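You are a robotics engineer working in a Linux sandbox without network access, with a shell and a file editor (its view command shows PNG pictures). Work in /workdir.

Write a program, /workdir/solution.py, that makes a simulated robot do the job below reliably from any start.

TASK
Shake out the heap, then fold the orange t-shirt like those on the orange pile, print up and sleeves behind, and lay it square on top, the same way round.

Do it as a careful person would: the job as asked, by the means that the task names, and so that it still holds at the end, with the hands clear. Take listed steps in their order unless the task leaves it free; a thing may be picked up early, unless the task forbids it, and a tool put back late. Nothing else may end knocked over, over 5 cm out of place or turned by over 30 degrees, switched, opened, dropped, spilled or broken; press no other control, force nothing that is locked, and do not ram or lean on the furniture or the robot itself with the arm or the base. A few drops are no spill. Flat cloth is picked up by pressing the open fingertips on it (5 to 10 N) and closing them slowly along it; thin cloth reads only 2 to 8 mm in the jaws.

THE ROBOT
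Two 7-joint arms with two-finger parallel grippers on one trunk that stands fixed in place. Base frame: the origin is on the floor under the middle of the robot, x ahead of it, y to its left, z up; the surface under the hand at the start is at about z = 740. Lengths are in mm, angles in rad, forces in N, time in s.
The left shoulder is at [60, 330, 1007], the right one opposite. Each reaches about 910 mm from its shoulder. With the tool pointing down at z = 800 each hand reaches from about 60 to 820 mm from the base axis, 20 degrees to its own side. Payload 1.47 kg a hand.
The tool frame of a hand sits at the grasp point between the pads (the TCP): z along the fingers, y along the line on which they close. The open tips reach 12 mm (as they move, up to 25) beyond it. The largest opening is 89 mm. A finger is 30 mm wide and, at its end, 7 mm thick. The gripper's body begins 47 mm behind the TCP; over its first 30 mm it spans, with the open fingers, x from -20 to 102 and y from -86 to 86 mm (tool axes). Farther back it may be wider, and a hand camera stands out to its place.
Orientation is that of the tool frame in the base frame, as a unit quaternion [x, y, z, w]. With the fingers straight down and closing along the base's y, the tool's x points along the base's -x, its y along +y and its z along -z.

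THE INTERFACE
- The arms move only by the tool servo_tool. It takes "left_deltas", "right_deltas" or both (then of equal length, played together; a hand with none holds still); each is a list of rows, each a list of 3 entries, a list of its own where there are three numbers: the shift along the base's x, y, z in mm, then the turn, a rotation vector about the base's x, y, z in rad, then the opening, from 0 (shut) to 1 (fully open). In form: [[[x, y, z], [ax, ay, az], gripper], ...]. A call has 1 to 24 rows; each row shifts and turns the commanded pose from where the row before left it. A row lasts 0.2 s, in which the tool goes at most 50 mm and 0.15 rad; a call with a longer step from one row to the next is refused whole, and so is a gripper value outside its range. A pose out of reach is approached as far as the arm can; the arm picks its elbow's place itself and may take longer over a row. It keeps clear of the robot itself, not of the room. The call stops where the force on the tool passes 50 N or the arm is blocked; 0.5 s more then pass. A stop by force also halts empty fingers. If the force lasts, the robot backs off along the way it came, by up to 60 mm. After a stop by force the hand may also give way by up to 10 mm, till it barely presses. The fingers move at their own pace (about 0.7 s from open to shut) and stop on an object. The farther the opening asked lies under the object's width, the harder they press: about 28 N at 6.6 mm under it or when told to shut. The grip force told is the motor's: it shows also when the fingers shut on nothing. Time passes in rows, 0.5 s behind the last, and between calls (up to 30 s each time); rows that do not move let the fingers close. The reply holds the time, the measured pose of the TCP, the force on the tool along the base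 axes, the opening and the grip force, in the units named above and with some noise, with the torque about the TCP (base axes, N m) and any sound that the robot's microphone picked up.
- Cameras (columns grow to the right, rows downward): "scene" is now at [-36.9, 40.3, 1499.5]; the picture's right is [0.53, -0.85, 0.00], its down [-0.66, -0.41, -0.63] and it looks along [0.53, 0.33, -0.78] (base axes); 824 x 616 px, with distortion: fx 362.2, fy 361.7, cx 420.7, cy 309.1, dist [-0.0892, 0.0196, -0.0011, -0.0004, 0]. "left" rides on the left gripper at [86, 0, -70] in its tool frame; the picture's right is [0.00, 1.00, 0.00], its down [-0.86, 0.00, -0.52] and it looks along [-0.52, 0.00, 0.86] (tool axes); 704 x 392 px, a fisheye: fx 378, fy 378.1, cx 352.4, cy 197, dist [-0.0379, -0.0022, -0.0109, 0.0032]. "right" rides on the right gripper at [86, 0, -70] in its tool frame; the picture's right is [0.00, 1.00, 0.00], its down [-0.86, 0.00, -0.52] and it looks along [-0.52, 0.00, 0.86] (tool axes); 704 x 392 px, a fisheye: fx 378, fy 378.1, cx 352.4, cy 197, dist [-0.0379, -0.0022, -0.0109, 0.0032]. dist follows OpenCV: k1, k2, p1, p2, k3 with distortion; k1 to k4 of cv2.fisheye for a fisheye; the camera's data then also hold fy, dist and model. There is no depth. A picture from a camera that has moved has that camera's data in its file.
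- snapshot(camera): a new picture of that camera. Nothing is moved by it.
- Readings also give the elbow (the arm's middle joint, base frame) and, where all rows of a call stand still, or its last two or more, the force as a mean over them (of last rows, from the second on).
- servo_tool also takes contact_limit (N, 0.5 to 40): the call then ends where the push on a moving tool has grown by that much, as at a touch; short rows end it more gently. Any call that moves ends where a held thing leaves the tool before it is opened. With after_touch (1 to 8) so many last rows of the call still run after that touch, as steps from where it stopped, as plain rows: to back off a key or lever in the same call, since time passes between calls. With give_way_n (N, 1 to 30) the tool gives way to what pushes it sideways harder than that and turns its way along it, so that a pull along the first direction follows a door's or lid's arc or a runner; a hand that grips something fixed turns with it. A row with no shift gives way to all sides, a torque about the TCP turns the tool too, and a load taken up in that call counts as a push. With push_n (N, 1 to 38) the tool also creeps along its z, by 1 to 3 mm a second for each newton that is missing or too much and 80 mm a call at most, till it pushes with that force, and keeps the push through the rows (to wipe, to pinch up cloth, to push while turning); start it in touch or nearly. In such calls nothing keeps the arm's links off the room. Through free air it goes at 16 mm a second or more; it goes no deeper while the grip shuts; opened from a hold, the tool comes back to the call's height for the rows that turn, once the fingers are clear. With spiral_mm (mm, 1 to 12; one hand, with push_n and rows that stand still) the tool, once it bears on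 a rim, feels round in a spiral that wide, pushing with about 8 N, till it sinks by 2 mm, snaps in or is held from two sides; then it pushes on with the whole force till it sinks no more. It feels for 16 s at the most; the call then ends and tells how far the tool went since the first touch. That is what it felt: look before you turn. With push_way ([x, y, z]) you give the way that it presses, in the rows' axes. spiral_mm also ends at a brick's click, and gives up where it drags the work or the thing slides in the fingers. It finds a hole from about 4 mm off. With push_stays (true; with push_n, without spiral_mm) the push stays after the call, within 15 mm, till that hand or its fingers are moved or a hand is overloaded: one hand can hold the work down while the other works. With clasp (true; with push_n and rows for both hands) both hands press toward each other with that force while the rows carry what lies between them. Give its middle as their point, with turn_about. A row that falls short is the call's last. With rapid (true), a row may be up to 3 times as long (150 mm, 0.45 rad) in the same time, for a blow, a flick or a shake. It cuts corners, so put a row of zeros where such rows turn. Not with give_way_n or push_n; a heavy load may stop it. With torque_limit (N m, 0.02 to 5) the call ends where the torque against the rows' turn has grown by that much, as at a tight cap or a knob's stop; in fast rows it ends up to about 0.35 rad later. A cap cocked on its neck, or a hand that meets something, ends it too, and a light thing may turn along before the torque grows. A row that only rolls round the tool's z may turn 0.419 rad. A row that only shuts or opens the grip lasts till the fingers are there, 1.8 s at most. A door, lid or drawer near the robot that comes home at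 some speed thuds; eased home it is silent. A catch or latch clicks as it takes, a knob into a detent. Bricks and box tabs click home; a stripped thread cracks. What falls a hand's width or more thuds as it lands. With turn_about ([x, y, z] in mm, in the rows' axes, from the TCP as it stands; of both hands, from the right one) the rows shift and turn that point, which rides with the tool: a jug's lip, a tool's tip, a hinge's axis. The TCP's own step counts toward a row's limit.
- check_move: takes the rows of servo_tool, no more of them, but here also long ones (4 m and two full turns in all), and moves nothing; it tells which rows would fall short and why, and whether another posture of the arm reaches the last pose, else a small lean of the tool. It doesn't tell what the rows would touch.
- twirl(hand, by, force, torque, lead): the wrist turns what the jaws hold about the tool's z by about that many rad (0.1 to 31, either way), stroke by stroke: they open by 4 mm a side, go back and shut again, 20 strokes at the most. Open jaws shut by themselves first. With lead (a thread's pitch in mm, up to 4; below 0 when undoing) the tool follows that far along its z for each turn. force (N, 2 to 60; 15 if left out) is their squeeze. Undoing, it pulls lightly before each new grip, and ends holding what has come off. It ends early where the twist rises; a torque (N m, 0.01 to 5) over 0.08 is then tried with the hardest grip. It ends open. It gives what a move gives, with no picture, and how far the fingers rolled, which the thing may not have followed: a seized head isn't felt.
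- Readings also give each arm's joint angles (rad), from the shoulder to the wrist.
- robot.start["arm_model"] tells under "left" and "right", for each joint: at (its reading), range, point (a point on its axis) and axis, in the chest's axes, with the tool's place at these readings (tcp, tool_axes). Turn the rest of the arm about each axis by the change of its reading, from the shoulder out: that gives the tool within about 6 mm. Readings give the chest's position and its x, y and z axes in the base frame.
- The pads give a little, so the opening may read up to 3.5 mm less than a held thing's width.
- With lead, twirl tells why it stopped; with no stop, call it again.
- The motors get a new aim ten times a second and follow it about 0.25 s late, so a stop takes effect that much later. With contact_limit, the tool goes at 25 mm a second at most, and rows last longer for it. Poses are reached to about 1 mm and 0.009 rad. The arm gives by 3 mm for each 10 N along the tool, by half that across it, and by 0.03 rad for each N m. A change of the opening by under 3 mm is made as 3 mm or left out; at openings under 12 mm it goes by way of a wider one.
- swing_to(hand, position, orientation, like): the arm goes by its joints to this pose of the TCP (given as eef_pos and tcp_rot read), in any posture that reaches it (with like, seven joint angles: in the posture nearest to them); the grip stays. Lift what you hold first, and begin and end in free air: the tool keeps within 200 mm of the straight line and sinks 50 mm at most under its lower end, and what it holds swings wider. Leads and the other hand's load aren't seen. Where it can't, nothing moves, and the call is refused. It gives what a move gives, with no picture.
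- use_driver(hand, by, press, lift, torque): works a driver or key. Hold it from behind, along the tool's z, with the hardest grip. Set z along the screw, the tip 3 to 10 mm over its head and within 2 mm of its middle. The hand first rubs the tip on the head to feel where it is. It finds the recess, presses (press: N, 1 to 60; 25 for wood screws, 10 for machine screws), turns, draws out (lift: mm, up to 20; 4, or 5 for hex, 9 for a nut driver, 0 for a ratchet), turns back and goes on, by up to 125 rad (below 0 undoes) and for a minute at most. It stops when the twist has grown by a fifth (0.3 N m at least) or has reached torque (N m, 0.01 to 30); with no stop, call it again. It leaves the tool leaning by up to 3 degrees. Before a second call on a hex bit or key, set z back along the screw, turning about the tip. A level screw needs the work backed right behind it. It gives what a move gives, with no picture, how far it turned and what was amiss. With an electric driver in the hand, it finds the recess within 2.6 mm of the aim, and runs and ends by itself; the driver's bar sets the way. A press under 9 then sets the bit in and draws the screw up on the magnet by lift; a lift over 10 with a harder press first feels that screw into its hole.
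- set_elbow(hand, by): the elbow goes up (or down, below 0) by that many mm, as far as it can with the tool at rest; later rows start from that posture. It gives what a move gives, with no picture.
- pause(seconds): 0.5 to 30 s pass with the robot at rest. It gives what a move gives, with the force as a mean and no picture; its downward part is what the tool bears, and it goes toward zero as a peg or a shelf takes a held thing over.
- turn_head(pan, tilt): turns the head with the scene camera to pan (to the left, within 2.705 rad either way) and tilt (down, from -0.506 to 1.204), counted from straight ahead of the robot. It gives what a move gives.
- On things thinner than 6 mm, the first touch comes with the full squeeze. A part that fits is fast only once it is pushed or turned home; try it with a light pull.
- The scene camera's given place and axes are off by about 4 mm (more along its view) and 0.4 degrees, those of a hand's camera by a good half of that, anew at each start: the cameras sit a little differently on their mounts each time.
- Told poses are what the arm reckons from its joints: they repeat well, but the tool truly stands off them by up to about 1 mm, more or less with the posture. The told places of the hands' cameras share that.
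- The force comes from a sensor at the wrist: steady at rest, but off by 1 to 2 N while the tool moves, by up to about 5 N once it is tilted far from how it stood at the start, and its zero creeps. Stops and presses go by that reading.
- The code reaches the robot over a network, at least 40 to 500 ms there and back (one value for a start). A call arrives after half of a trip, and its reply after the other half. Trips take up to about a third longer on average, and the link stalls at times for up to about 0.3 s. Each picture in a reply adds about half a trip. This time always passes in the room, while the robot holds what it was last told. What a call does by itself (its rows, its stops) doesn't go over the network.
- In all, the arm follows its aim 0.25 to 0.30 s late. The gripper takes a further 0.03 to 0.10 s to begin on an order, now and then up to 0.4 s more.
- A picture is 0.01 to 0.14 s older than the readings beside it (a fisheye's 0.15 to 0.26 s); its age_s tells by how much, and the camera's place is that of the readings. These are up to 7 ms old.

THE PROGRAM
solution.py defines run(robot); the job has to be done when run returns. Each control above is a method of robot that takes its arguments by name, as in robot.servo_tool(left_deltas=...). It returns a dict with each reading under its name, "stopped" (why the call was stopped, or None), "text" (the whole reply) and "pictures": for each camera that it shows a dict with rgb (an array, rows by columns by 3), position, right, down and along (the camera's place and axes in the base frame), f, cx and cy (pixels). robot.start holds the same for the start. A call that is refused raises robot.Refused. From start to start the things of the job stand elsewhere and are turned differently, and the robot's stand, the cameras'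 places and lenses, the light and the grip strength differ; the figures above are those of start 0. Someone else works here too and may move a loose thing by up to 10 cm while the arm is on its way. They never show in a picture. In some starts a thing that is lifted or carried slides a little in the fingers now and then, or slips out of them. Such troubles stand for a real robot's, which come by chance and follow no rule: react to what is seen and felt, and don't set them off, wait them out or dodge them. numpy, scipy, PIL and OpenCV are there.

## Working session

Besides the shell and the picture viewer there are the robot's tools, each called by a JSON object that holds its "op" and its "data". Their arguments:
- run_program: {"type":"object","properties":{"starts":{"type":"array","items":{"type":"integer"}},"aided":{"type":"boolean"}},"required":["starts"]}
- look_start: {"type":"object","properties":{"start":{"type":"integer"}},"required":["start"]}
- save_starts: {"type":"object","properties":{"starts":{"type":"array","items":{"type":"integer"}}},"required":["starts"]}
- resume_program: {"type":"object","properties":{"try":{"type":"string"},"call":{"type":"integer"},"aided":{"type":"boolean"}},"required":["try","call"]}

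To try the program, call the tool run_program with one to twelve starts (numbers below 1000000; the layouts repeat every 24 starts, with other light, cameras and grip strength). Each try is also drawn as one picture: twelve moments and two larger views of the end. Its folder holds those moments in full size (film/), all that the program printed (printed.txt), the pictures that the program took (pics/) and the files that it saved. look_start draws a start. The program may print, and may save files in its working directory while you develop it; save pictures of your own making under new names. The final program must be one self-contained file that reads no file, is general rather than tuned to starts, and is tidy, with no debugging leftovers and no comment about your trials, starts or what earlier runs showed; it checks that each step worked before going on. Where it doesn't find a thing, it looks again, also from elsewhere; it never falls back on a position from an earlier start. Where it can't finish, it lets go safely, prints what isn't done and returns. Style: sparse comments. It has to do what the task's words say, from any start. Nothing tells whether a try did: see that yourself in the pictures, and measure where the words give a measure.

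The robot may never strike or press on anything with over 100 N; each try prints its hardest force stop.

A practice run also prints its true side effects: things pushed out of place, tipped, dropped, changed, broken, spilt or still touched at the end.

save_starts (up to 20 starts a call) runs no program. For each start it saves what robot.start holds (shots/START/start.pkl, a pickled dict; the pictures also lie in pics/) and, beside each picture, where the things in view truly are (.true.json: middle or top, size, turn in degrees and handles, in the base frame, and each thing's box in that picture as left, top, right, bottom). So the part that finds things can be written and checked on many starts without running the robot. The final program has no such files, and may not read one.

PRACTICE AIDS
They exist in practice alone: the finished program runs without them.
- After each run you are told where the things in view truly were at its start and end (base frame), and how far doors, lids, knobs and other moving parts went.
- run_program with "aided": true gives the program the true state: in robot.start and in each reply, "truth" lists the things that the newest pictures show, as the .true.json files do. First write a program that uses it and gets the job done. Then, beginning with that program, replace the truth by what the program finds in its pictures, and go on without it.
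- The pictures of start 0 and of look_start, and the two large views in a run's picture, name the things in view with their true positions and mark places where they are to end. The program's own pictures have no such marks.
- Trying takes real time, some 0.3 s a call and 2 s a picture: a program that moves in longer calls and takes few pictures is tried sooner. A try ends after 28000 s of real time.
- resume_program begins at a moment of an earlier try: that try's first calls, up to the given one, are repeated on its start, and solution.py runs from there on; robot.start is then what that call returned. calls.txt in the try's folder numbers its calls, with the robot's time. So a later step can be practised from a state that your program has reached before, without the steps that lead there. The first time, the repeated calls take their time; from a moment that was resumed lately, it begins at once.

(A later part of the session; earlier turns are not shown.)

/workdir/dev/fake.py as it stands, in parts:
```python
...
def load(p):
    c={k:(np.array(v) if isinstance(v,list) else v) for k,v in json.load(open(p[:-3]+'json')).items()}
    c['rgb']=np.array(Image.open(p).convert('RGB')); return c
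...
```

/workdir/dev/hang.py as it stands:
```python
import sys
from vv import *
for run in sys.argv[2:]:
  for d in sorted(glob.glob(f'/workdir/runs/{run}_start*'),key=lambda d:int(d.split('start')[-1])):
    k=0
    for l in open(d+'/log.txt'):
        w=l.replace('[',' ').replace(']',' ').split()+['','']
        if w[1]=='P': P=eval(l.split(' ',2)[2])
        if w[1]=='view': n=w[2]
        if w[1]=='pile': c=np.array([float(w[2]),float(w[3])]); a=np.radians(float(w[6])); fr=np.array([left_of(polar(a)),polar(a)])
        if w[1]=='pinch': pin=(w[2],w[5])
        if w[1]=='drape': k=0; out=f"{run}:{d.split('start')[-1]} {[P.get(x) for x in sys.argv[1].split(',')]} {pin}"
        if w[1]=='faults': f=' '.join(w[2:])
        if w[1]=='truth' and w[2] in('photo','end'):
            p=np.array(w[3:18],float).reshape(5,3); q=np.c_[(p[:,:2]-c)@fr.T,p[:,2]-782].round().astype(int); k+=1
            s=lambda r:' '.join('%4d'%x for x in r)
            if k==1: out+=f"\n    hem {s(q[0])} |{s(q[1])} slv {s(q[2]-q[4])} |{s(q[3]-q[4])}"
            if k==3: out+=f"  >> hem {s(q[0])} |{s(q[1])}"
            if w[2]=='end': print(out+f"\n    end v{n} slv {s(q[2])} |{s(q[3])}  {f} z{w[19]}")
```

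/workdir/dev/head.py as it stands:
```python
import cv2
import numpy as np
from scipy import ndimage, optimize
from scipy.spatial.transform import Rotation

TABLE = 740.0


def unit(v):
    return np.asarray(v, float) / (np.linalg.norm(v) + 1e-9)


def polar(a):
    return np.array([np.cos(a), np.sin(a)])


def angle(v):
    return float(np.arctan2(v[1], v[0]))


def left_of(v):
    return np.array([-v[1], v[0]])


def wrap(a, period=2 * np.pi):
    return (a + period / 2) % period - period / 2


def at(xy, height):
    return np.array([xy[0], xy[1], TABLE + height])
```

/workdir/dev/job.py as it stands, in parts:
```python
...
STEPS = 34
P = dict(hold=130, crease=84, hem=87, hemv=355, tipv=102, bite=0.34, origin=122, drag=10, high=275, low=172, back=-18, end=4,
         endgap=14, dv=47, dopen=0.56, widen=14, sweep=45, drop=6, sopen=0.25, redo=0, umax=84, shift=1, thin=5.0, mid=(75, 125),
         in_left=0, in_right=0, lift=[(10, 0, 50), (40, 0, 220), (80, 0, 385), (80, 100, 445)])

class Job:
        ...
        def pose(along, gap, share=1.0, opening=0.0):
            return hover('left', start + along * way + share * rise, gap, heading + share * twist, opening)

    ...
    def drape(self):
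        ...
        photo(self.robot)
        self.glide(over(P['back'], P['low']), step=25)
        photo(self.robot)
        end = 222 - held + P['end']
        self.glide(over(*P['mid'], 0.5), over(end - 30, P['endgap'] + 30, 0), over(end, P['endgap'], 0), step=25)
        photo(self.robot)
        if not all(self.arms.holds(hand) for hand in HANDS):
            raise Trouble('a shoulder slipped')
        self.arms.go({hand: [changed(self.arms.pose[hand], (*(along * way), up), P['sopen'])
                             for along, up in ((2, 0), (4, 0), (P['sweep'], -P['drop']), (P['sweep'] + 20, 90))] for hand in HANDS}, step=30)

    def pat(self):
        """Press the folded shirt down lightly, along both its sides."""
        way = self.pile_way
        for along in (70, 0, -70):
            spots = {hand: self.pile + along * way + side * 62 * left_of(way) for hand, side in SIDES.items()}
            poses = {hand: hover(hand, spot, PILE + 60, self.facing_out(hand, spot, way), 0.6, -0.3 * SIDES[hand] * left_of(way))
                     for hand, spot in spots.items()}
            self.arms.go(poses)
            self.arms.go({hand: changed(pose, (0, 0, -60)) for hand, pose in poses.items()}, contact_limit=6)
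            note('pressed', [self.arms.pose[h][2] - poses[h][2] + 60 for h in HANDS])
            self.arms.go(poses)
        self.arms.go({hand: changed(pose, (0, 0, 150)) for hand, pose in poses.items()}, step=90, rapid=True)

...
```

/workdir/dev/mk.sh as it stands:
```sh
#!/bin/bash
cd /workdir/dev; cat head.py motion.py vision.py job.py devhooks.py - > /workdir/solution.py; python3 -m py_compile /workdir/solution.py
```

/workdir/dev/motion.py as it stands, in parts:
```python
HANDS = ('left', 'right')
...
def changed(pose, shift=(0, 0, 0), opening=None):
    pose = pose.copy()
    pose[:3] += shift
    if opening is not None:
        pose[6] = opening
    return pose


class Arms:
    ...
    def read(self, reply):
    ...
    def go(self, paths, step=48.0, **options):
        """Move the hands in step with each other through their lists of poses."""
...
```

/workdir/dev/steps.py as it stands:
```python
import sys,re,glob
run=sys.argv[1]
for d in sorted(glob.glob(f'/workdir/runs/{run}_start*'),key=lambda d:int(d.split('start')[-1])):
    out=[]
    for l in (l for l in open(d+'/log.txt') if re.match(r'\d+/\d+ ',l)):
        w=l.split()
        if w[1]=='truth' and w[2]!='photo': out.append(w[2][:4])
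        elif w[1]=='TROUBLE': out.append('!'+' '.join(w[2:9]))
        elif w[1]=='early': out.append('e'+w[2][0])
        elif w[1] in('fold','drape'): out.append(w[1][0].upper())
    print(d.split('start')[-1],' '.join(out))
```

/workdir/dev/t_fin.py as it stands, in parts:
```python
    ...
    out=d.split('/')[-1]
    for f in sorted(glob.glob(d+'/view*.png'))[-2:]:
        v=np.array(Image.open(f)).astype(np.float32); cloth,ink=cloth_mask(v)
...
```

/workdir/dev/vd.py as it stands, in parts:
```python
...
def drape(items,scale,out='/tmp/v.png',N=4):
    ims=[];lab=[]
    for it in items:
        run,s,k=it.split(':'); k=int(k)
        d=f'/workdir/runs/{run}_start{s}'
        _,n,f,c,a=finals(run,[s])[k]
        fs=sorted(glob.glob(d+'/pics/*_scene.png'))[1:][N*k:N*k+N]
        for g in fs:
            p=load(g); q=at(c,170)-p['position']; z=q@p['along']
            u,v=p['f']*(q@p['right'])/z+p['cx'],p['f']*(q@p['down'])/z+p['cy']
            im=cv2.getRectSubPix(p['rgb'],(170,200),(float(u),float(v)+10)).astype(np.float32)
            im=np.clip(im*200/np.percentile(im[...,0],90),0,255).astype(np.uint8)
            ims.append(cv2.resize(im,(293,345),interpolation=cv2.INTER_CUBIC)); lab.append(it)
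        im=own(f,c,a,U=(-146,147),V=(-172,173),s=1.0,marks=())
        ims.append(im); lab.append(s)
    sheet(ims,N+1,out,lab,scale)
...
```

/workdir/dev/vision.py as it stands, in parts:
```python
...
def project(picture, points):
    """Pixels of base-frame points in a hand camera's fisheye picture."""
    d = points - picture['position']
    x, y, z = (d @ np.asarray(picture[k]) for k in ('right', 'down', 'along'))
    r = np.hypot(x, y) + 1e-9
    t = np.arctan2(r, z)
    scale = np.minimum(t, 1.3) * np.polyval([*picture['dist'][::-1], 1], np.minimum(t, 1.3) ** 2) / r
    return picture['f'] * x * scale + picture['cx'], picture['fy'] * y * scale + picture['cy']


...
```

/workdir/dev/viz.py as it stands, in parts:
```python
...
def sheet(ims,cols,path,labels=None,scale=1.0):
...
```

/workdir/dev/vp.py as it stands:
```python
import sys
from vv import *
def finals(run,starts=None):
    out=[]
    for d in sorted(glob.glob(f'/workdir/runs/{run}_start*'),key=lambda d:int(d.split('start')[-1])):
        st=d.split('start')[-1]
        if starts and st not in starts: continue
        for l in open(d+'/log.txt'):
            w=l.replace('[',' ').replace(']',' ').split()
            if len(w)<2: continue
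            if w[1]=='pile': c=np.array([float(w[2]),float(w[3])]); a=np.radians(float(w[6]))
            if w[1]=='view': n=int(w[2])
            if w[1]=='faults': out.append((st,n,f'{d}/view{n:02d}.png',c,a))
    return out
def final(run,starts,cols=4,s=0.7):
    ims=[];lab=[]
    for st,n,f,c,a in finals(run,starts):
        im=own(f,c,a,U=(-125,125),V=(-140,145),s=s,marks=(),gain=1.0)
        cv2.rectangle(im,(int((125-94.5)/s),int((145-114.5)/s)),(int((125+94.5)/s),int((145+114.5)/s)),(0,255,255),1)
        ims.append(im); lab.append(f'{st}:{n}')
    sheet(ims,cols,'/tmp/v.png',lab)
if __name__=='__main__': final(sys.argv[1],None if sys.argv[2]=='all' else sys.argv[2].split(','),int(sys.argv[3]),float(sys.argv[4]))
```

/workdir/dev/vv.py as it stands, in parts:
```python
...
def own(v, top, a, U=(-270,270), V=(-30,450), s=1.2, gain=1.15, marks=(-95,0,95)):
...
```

```bash
cd /workdir/dev; python3 steps.py 020; python3 hang.py in_left,in_right,lift 020 | cut -c1-160; grep -h tilts /workdir/runs/020_start*/log.txt | tr '\n' ' '; python3 vp.py 020 all 6 0.9
```

```text
146 shak hung diag shou F F F F D end
150 shak hung diag shou F F F F D end
151 shak hung diag shou F F F F D end
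155 shak hung diag shou F F F F D end
159 shak hung diag hung diag shou F F F F D end
160 shak hung diag hung diag shou F F F F D end
163 shak hung diag shou F F F F D end
165 shak hung diag shou F F F F D end
166 shak hung diag hung diag shou F F F F D end
167 shak hung diag hung diag shou hung diag shou
187 shak hung diag shou F F F F D end
211 shak hung diag shou F F F F D end
020:146 [0, 0, [(10, 0, 50), (40, 0, 220), (80, 0, 385), (80, 100, 445)]] ('6.8', '6.8')
    hem   38   89   39 | -47  103   21 slv   30   61  -48 | -36   31  -15  >> hem   48   61   26 | -63   65   20
    end v11 slv   28   21   12 | -42   46   23  -90.3 102 -103 124 8.88 26.4 0.958 0.0313   z814
020:150 [0, 0.15, [(10, 0, 50), (20, 30, 220), (40, 120, 395), (60, 170, 445)]] ('6', '3.9')
    hem   14   74   31 |   1  102   29 slv   27   37  -25 | -34   28  -23  >> hem   22   67   10 |   4   78   11
    end v11 slv   19   41    8 | -42   36   14  -99.2 103 -116 116 7.47 13.9 0.889 0.0456   z821
020:151 [0, 0.3, [(10, 0, 50), (40, 0, 220), (80, 0, 385), (80, 100, 445)]] ('7.1', '')
    hem   17   82   36 | -38  107   25 slv   33   53  -35 | -32   32  -10  >> hem   23   67   13 | -52   78   13
    end v11 slv   28   24    9 | -38   51   13  -93.4 93.8 -109 118 6.99 20.5 0.964 0.0467   z822
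020:155 [0.1, 0.3, [(10, 0, 50), (20, 30, 220), (40, 120, 395), (60, 170, 445)]] ('7.7', '6.7')
    hem   21   83   41 |  11  104   45 slv   22   66  -22 | -28   38  -14  >> hem   29   47   13 |  -5   53   24
    end v11 slv   21   48   10 | -29   48   13  -89.2 92.8 -113 120 4.25 21.9 0.928 0.0306   z816
020:159 [0.1, 0.3, [(10, 0, 50), (40, 0, 220), (80, 0, 385), (80, 100, 445)]] ('6.9', '6.4')
    hem   26   88   38 |  -6   94   38 slv   46   53  -15 | -31   36  -14  >> hem   31   59   16 | -11   60   17
    end v13 slv   40   41    8 | -38   52   17  -86.6 107 -101 134 8.09 43.1 0.965 0.0308   z821
020:160 [0.1, 0, [(10, 0, 50), (40, 0, 220), (80, 0, 385), (80, 100, 445)]] ('6.7', '')
    hem  -22   77   37 | -38   88   43 slv    3   66  -31 | -43   40    3  >> hem  -14   59   19 | -38   51   20
    end v13 slv    7   29   16 | -39   51   15  -99.3 93.5 -110 115 -2.13 13.3 0.867 0.0627   z822
020:163 [0, 0, [(10, 0, 50), (20, 30, 220), (40, 120, 395), (60, 170, 445)]] ('6', '6')
    hem   15   82   43 | -23   84   29 slv   37   51  -19 | -32   35    4  >> hem   23   55   17 | -35   70   10
    end v11 slv   20   45    7 | -37   59   15  -92.5 94.1 -102 129 -0.899 38.1 0.965 0.0338   z821
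020:165 [0.1, 0.15, [(10, 0, 50), (20, 30, 220), (40, 120, 395), (60, 170, 445)]] ('6.1', '6.1')
    hem   18  101   40 |   0  110   36 slv   37   56  -26 | -29   31  -15  >> hem   32   65   16 | -11   72   16
    end v11 slv   36   51   10 | 129  112  -36  -92.5 94.1 -102 129 -0.899 38.1 0.965 0.0338   z853
020:166 [0.1, 0, [(10, 0, 50), (20, 30, 220), (40, 120, 395), (60, 170, 445)]] ('7.6', '')
    hem    0   77   45 | -39   92   45 slv   16   70  -23 | -47   47   -6  >> hem    2   47   15 | -50   53   16
    end v13 slv   21   50   10 | -39   59   13  -97.6 95.4 -108 126 3.61 37.1 0.984 0.0376   z824
020:187 [0, 0.15, [(10, 0, 50), (40, 0, 220), (80, 0, 385), (80, 100, 445)]] ('6.8', '6.1')
    hem    2   81   42 | -55  117   29 slv   26   58  -44 | -29   41  -19  >> hem   10   54   19 | -38   71   14
    end v11 slv   11   32    8 | -39   40   14  -91.7 93.2 -110 122 8.14 25.2 0.946 0.0257   z814
020:211 [0, 0.3, [(10, 0, 50), (20, 30, 220), (40, 120, 395), (60, 170, 445)]] ('7.3', '')
    hem    7   76   54 | -26  111   52 slv   32   61  -13 | -20   45    5  >> hem    5   34   16 | -25   47   13
    end v11 slv   11   48    3 | -25   71   12  -89.2 101 -114 107 10.1 33.5 0.979 0.0573   z843
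164/921 tilts [0.191 0.251] 179/1031 tilts [0.196 0.407] 184/1114 tilts [0.197 0.21] 186/1002 tilts [0.195 0.21] 231/1256 tilts [0.197 0.293] 261/1428 tilts [0.2 0.201] 184/962 tilts [0.193 0.571] 172/979 tilts [0.192 0.21] 252/1425 tilts [0.195 0.325] 175/983 tilts [0.188 0.575] 199/1129 tilts [0.197 0.531] 
```

View /tmp/v.png

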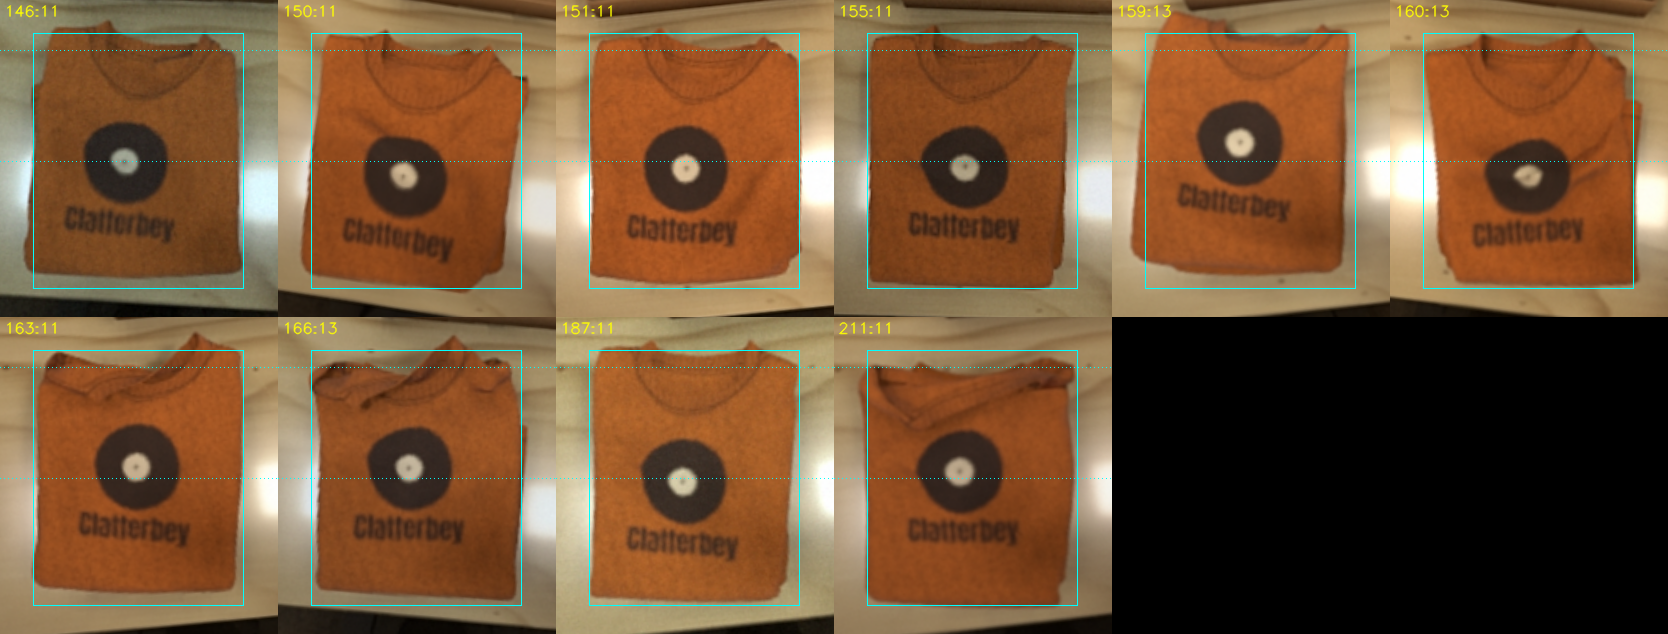

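```bash
cd /workdir/dev; tail -8 /workdir/runs/020_start165/log.txt | cut -c1-250; tail -8 /workdir/runs/020_start165/calls.log | cut -c1-250; cat > vd2.py <<'E'
import sys
from vv import *
ims=[];lab=[]
for it in sys.argv[1].split(','):
    run,s=it.split(':'); d=f'/workdir/runs/{run}_start{s}'
    w=[l.replace('[',' ').replace(']',' ').split() for l in open(d+'/log.txt') if ' pile ' in l][-1]
    c=np.array([float(w[2]),float(w[3])]); a=np.radians(float(w[6]))
    for g,h in zip(sorted(glob.glob(d+'/pics/*_scene.png'))[-3:],(220,170,80)):
        p=load(g); q=at(c,h)-p['position']; z=q@p['along']
        u,v=p['f']*(q@p['right'])/z+p['cx'],p['f']*(q@p['down'])/z+p['cy']
        im=cv2.getRectSubPix(p['rgb'],(150,150),(float(u),float(v)+(60 if h>100 else 0))).astype(np.float32)
        im=np.clip(im*200/np.percentile(im[...,0],90),0,255).astype(np.uint8)
        ims.append(cv2.resize(im,(345,345),interpolation=cv2.INTER_CUBIC)); lab.append(it)
    ims.append(own(sorted(glob.glob(d+'/view*.png'))[-1],c,a,U=(-172,173),V=(-172,173),s=1.0,marks=())); lab.append(s)
sheet(ims,4,'/tmp/v.png',lab,float(sys.argv[2]))
E
python3 vd2.py 020:165,020:163,020:166,020:211 1.0
```

```text
172/979 tilts [0.192 0.21]
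180/1065 truth photo [[588 -18 822] [596 -37 818] [578 -3 1152] [550 -68 1163]] [520 -37 1178] 0.1 1200
182/1092 truth photo [[554 -4 798] [559 -46 797] [414 6 1034] [386 -59 1044]] [355 -28 1059] 0.25 1080
184/1115 truth photo [[552 -3 798] [557 -46 798] [385 7 929] [357 -58 941]] [326 -27 956] 0.28 977
188/1173 truth photo [[553 -4 792] [559 -43 795] [540 0 787] [533 -66 790]] [517 -36 805] 0.23 822
194/1236 view 11
194/1236 truth end [[554 -4 794] [562 -40 789] [539 2 792] [604 92 746]] [588 80 754] 0.31 853
194/1236 shares [9]
176.3 1029 | l [ 452  275 1207] q [-0.1, -0.2, 0.0, 1.5, 0.3, 1.8, 1.4] F [-0.2, -1.7, -0.2] w 4.1 g 27.7 | r [ 441  110 1204] q [0.6, 0.2, 0.3, 1.2, 0.2, 1.5, 2.3] F [0.6, 1.2, -0.2] w 4.9 g 28.4 
179.8 1062 | l [ 543   53 1204] q [0.2, 0.3, 0.2, 1.1, 0.2, 1.6, 1.9] F [0.0, -1.6, -0.1] w 4.1 g 27.9 | r [ 534 -114 1205] q [0.2, 0.1, 0.1, 1.3, 0.3, 1.6, 1.8] F [0.5, 1.3, 0.0] w 4.9 g 27.6 
182.4 1090 | l [ 379   60 1085] q [0.2, -0.3, 0.3, 2.1, 0.4, 1.3, 1.8] F [-0.2, -2.1, -0.2] w 4.1 g 27.6 | r [ 370 -105 1085] q [0.2, -0.5, 0.2, 2.2, 0.4, 1.3, 1.8] F [0.8, 1.5, -0.1] w 4.9 g 27.8 
184.2 1113 | l [350  61 982] q [0.3, -0.4, 0.3, 2.4, 0.5, 1.0, 1.7] F [0.2, -1.4, 0.0] w 4.1 g 28.2 | r [ 342 -104  982] q [0.3, -0.6, 0.2, 2.6, 0.5, 1.0, 1.7] F [0.4, 1.2, 0.1] w 4.9 g 27.9 
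187.5 1168 | l [542  49 824] q [0.2, 0.4, 0.3, 1.9, 0.1, 0.7, 1.8] F [-1.3, -2.3, 2.4] w 4.3 g 27.7 | r [ 534 -111  824] q [0.2, 0.3, 0.2, 2.1, 0.2, 0.6, 1.7] F [-0.6, 2.3, 2.2] w 4.9 g 28.4 
190.7 1213 | l [608  45 912] q [0.2, 0.5, 0.2, 1.6, 0.1, 1.0, 1.8] F [-0.3, -0.1, -0.4] w 22.3 g 0.9 | r [ 599 -115  913] q [0.2, 0.4, 0.2, 1.8, 0.2, 1.0, 1.7] F [0.3, -0.1, 0.2] w 22.0 g 0.1 
192.9 1232 | l [ 449  520 1150] q [-0.3, -0.1, -0.2, 1.6, -0.0, 1.6, -0.4] F [0.3, 0.1, 0.0] w 40.0 g 0.0 | r [ 450  -32 1115] q [0.4, -0.3, 0.4, 2.1, -0.3, 0.9, 0.9] F [0.4, 0.0, 0.3] w 88.7 g 0.1 
194.1 1235 | l [ 450  520 1150] q [-0.3, -0.1, -0.2, 1.6, -0.0, 1.6, -0.4] F [-0.2, 0.0, -0.2] w 40.0 g 0.0 | r [ 412  -31 1137] q [0.4, -0.1, 0.3, 1.7, -0.1, 1.4, 0.7] F [0.6, -0.7, 0.0] w 88.7 g 0.0 
```

View /tmp/v.png

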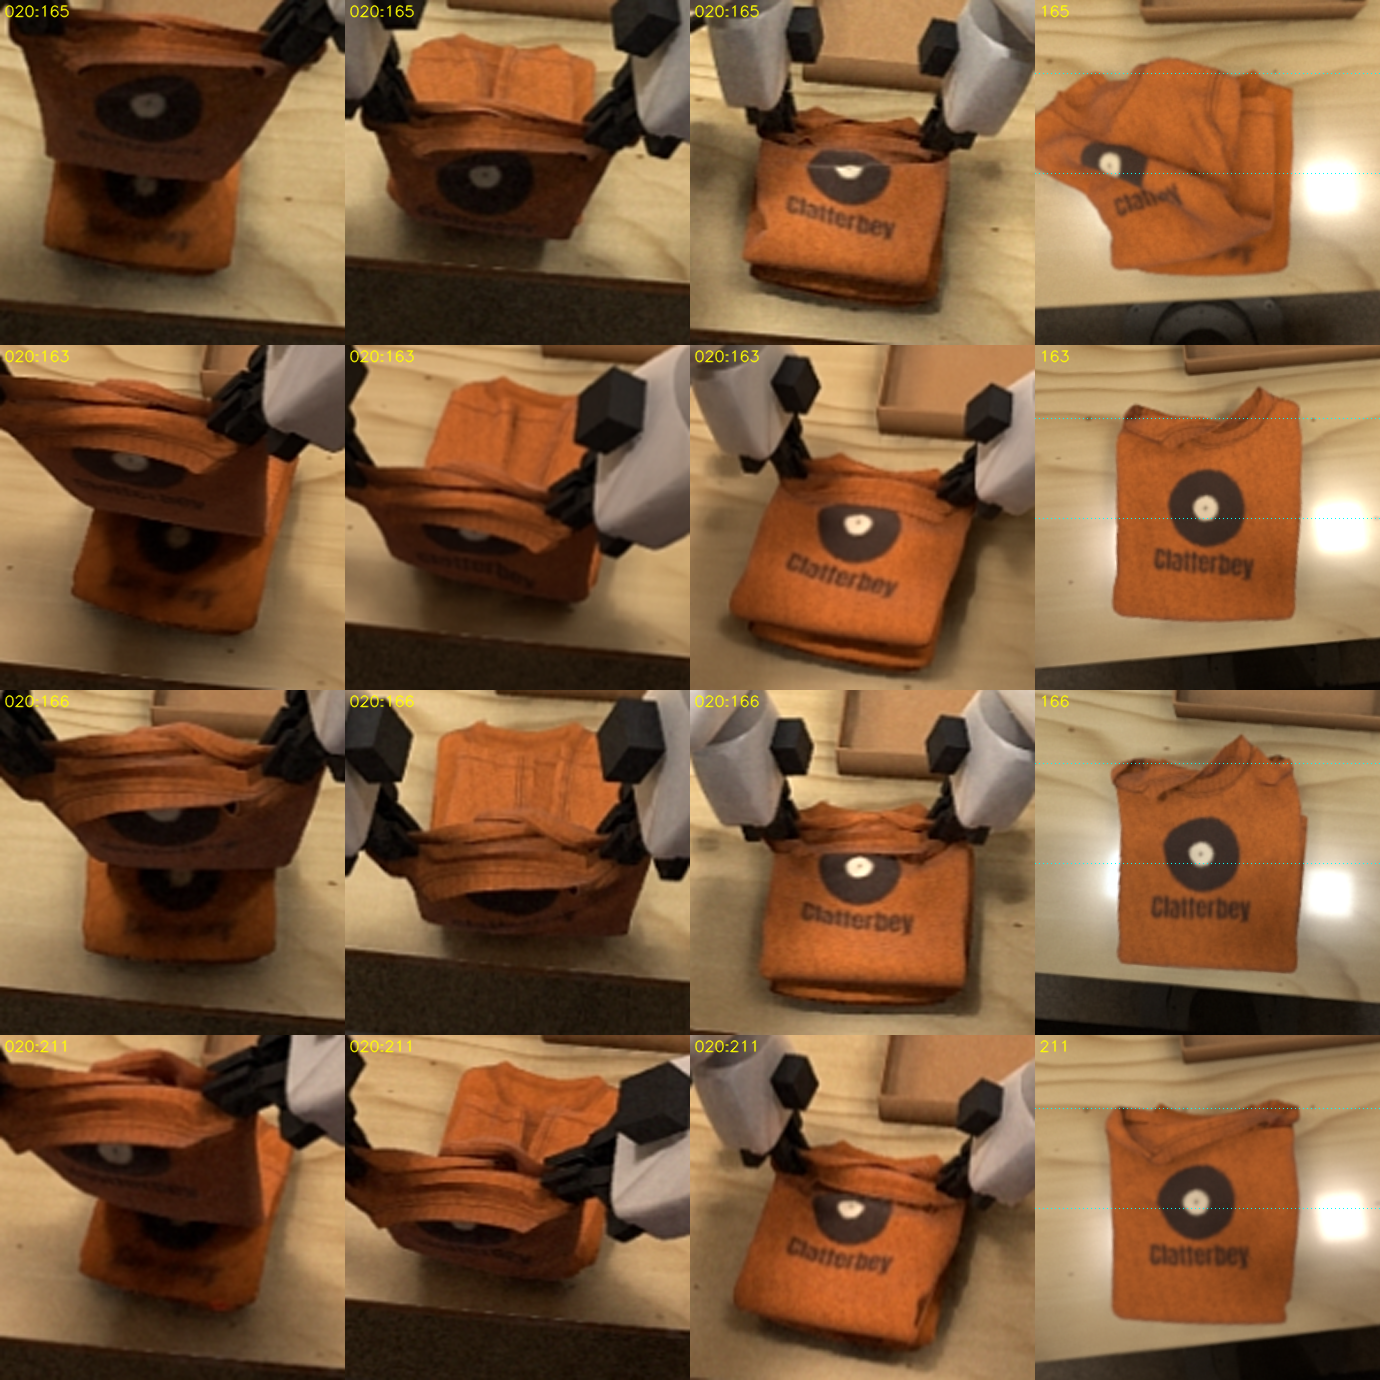

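```bash
cd /workdir/dev; grep -v -E "contact|view" /workdir/runs/020_start167/log.txt | cut -c1-170 | tail -n +2; python3 vt.py 020 167,166,159,160 all 8 0.42
```

```text
6/9 survey 244 777 128 831
28/200 truth shaken [[393 575 748] [455 643 756] [446 486 746] [445 546 741]] [491 516 742] 0.24 796
36/246 pinch [[2.9 28 5.9]]
52/344 truth hung [[391 358 741] [375 441 748] [449 735 754] [343 300 741]] [364 543 742] 0.46 778
52/344 collar 75.3 12.4 1.15 [[0.286 96] [0.0401 0]]
60/383 pinch [[4 10.5 2.7] [3.2 28.3 3.79]]
64/418 diagonal 385
74/488 truth diagonal [[498 114 753] [404 376 744] [624 583 759] [449 153 749]] [455 404 747] 0.55 764
74/488 collar 95.2 6.17 1.33 [[0.659 24] [-0.0447 0]]
82/527 pinch [[0 21.2 2.2]]
92/570 pinch [[2 27.9 3]]
107/696 truth hung [[436 733 750] [370 457 746] [349 263 748] [459 497 741]] [408 412 742] 0.34 783
107/696 collar 82.5 20.9 1.11 [[0.334 96] [0.25 96]]
117/743 pinch [[4 10.7 4] [2.9 27.8 3.1]]
120/780 diagonal 444
130/846 truth diagonal [[600 644 752] [433 429 748] [625 163 765] [386 533 746]] [459 286 742] 0.59 771
130/846 collar 104 10.5 0.634 [[0.409 96] [0.356 96]]
130/846 face 0.0144 0
139/888 pinch [[2.3 27.3 4.4] [2.3 27.7 3.47]]
139/889 plan [194 [274.5 417.5] [ 1.   -0.09] 27 63.7 43.7]
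144/933 shoulders 320 77.9
154/1003 truth shoulders [[696 526 745] [589 251 743] [345 231 742] [398 649 741]] [330 435 742] 0.74 775
154/1003 collar 83.5 13.2 2.26 [[0.182 96] [0.262 96]]
162/1031 pinch [[2.9 27.9 2.6]]
182/1174 truth hung [[443 744 742] [414 571 742] [428 253 746] [365 488 741]] [424 308 766] 0.39 786
190/1209 pinch [[3.2 28.1 2.8] [3.2 27.7 3.78]]
194/1241 diagonal 442
204/1282 truth diagonal [[622 651 742] [483 432 741] [625 146 747] [326 486 752]] [446 256 742] 0.7 769
204/1282 collar 108 13.3 0.529 [[0.366 96] [0.49 96]]
204/1282 face 0.0172 0
212/1306 pinch [[3.2 28.4 2.5] [4.3 6.1 4.2]]
212/1307 plan [194 [274.5 417.5] [ 1.   -0.09] 27 63.7 43.7]
217/1337 shoulders 320 77.9
228/1390 truth shoulders [[699 514 742] [606 243 742] [334 213 741] [402 651 748]] [305 416 742] 0.81 777
228/1390 collar 103 12.1 1.1 [[0.409 96] [0.514 68]]
228/1390 flat [155 146 138 159 172 176] [242 208] 354 -0.0953 -0.0349
228/1390 face 0.0238 0
238/1415 pinch [[3.2 27.9 2.7] [4.3 28.2 5.3]]
238/1415 plan [194 [274.5 417.5] [ 1.   -0.09] 27 63.7 47.1]
243/1445 shoulders 329 61.9
```

View /tmp/v.png

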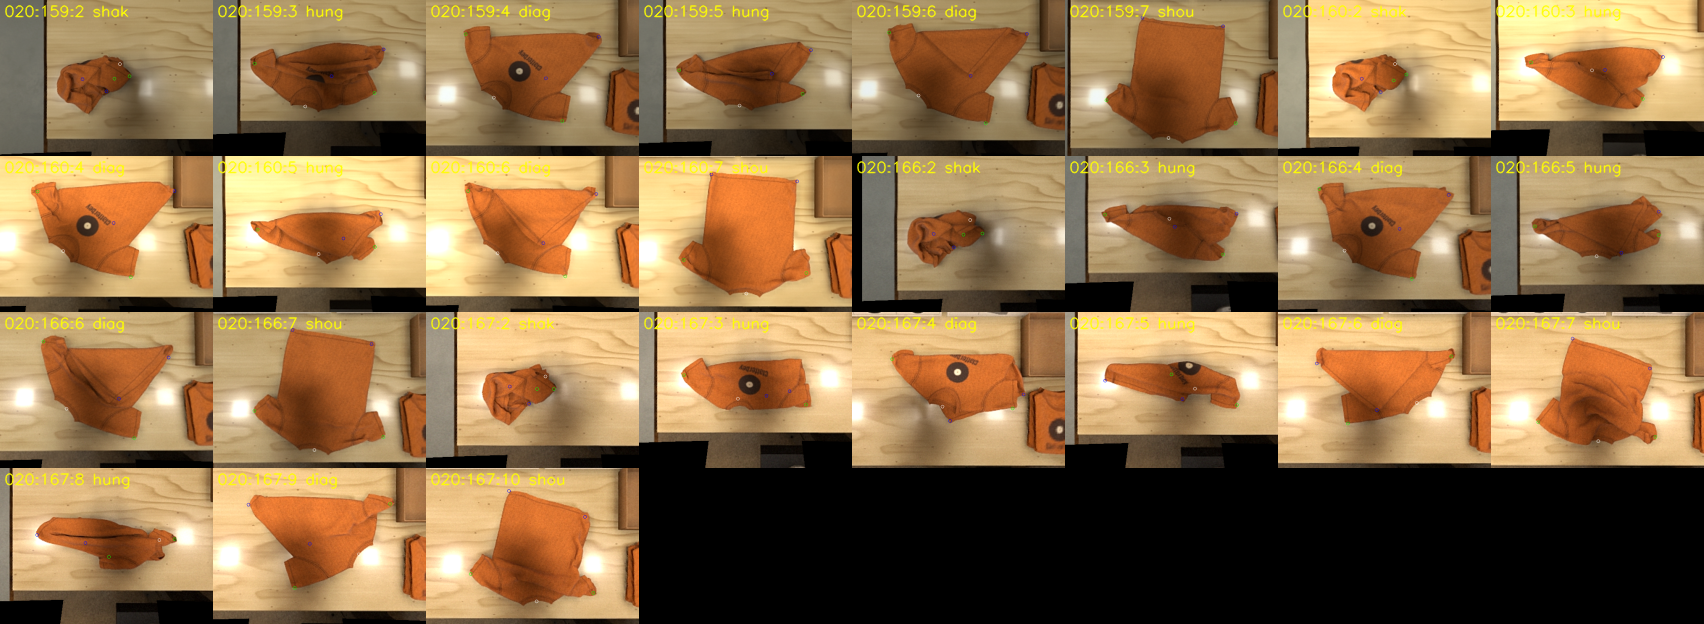

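```bash
cd /workdir/dev; grep -h pressed /workdir/runs/019_start*/log.txt | grep -v truth | cut -d' ' -f3- | paste - - - ; python3 - <<'E'
s=open('job.py').read()
old=s[s.index("        self.arms.go({hand: [changed(self.arms.pose[hand], (*(along * way), up), P['sopen'])"):s.index("    def pat(self):")]
new='''        self.arms.go({hand: [changed(self.arms.pose[hand], (*(along * way), up), opening)
                             for along, up, opening in P['release']] for hand in HANDS}, step=30)

'''
s=s.replace(old,new)
s=s.replace("in_left=0, in_right=0, lift=[(10, 0, 50), (40, 0, 220), (80, 0, 385), (80, 100, 445)])","in_left=0.05, in_right=0.15, lift=[(10, 0, 50), (20, 30, 220), (40, 120, 395), (60, 170, 445)],\n         release=[(2, 0, .25), (4, 0, .25), (45, -6, .25), (65, 90, .25)])")
s=s.replace("back=-18, end=4","back=-18, end=0")
open('job.py','w').write(s)
E
grep -n "end=0" job.py; cat > vary.py <<'E'
ORDER=[169,170,171,172,173,175,176,177,179,181,235,189]
def VARY(k, t):
    d=dict(redo=0,steps=9,press=1)
    d['release']=([(2,0,.25),(4,0,.25),(45,-6,.25),(65,90,.4)],
                  [(2,0,.25),(4,4,.25),(70,4,.25),(90,90,.4)],
                  [(2,0,.22),(4,0,.22),(30,6,.22),(65,-6,.22),(85,90,.4)],
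                  [(0,0,.3),(0,5,.4),(5,30,.45),(10,90,.5)])[k%4]
    return d
E
cat vary.py main1.py | ./mk.sh; python3 fake.py 014_start8 171 | cut -c1-200 | tail -8
```

```text
[3.07 5.07]	[5.17 5.67]	[5.37 6.57]
[1.07 2.67]	[3.47 3.77]	[4.17 4.77]
[2.87 4.77]	[5.37 5.37]	[4.27 4.17]
[5.17 2.97]	[4.77 3.27]	[3.97 2.17]
[4.67 3.37]	[5.37 3.17]	[5.37 3.37]
[3.27 5.17]	[4.37 5.47]	[5.07 4.97]
[2.07 4.17]	[3.77 5.27]	[5.17 3.57]
[2.57 5.97]	[2.87 5.27]	[4.67 5.47]
[3.77 5.27]	[3.67 5.67]	[4.17 5.57]
[2.07 3.27]	[3.67 4.77]	[3.57 5.17]
[5.17 2.37]	[6.47 5.27]	[5.87 3.87]
8:P = dict(hold=130, crease=84, hem=87, hemv=355, tipv=102, bite=0.34, origin=122, drag=10, high=275, low=172, back=-18, end=0,
159/4 pressed [0 0]
162/4 pressed [0 0]
164/4 pressed [0 0]
169/4 view 12
169/4 faults [-91.6 101 -104 130] 6.72 36.6 0.973 0.038
169/5 truth pressed [[0 0 0] [0 0 0] [0 0 0] [0 0 0]] [0 0 0] 0 0
172/5 corners [[43 -400] [43 -400] [43 -400] [43 -400]]
```

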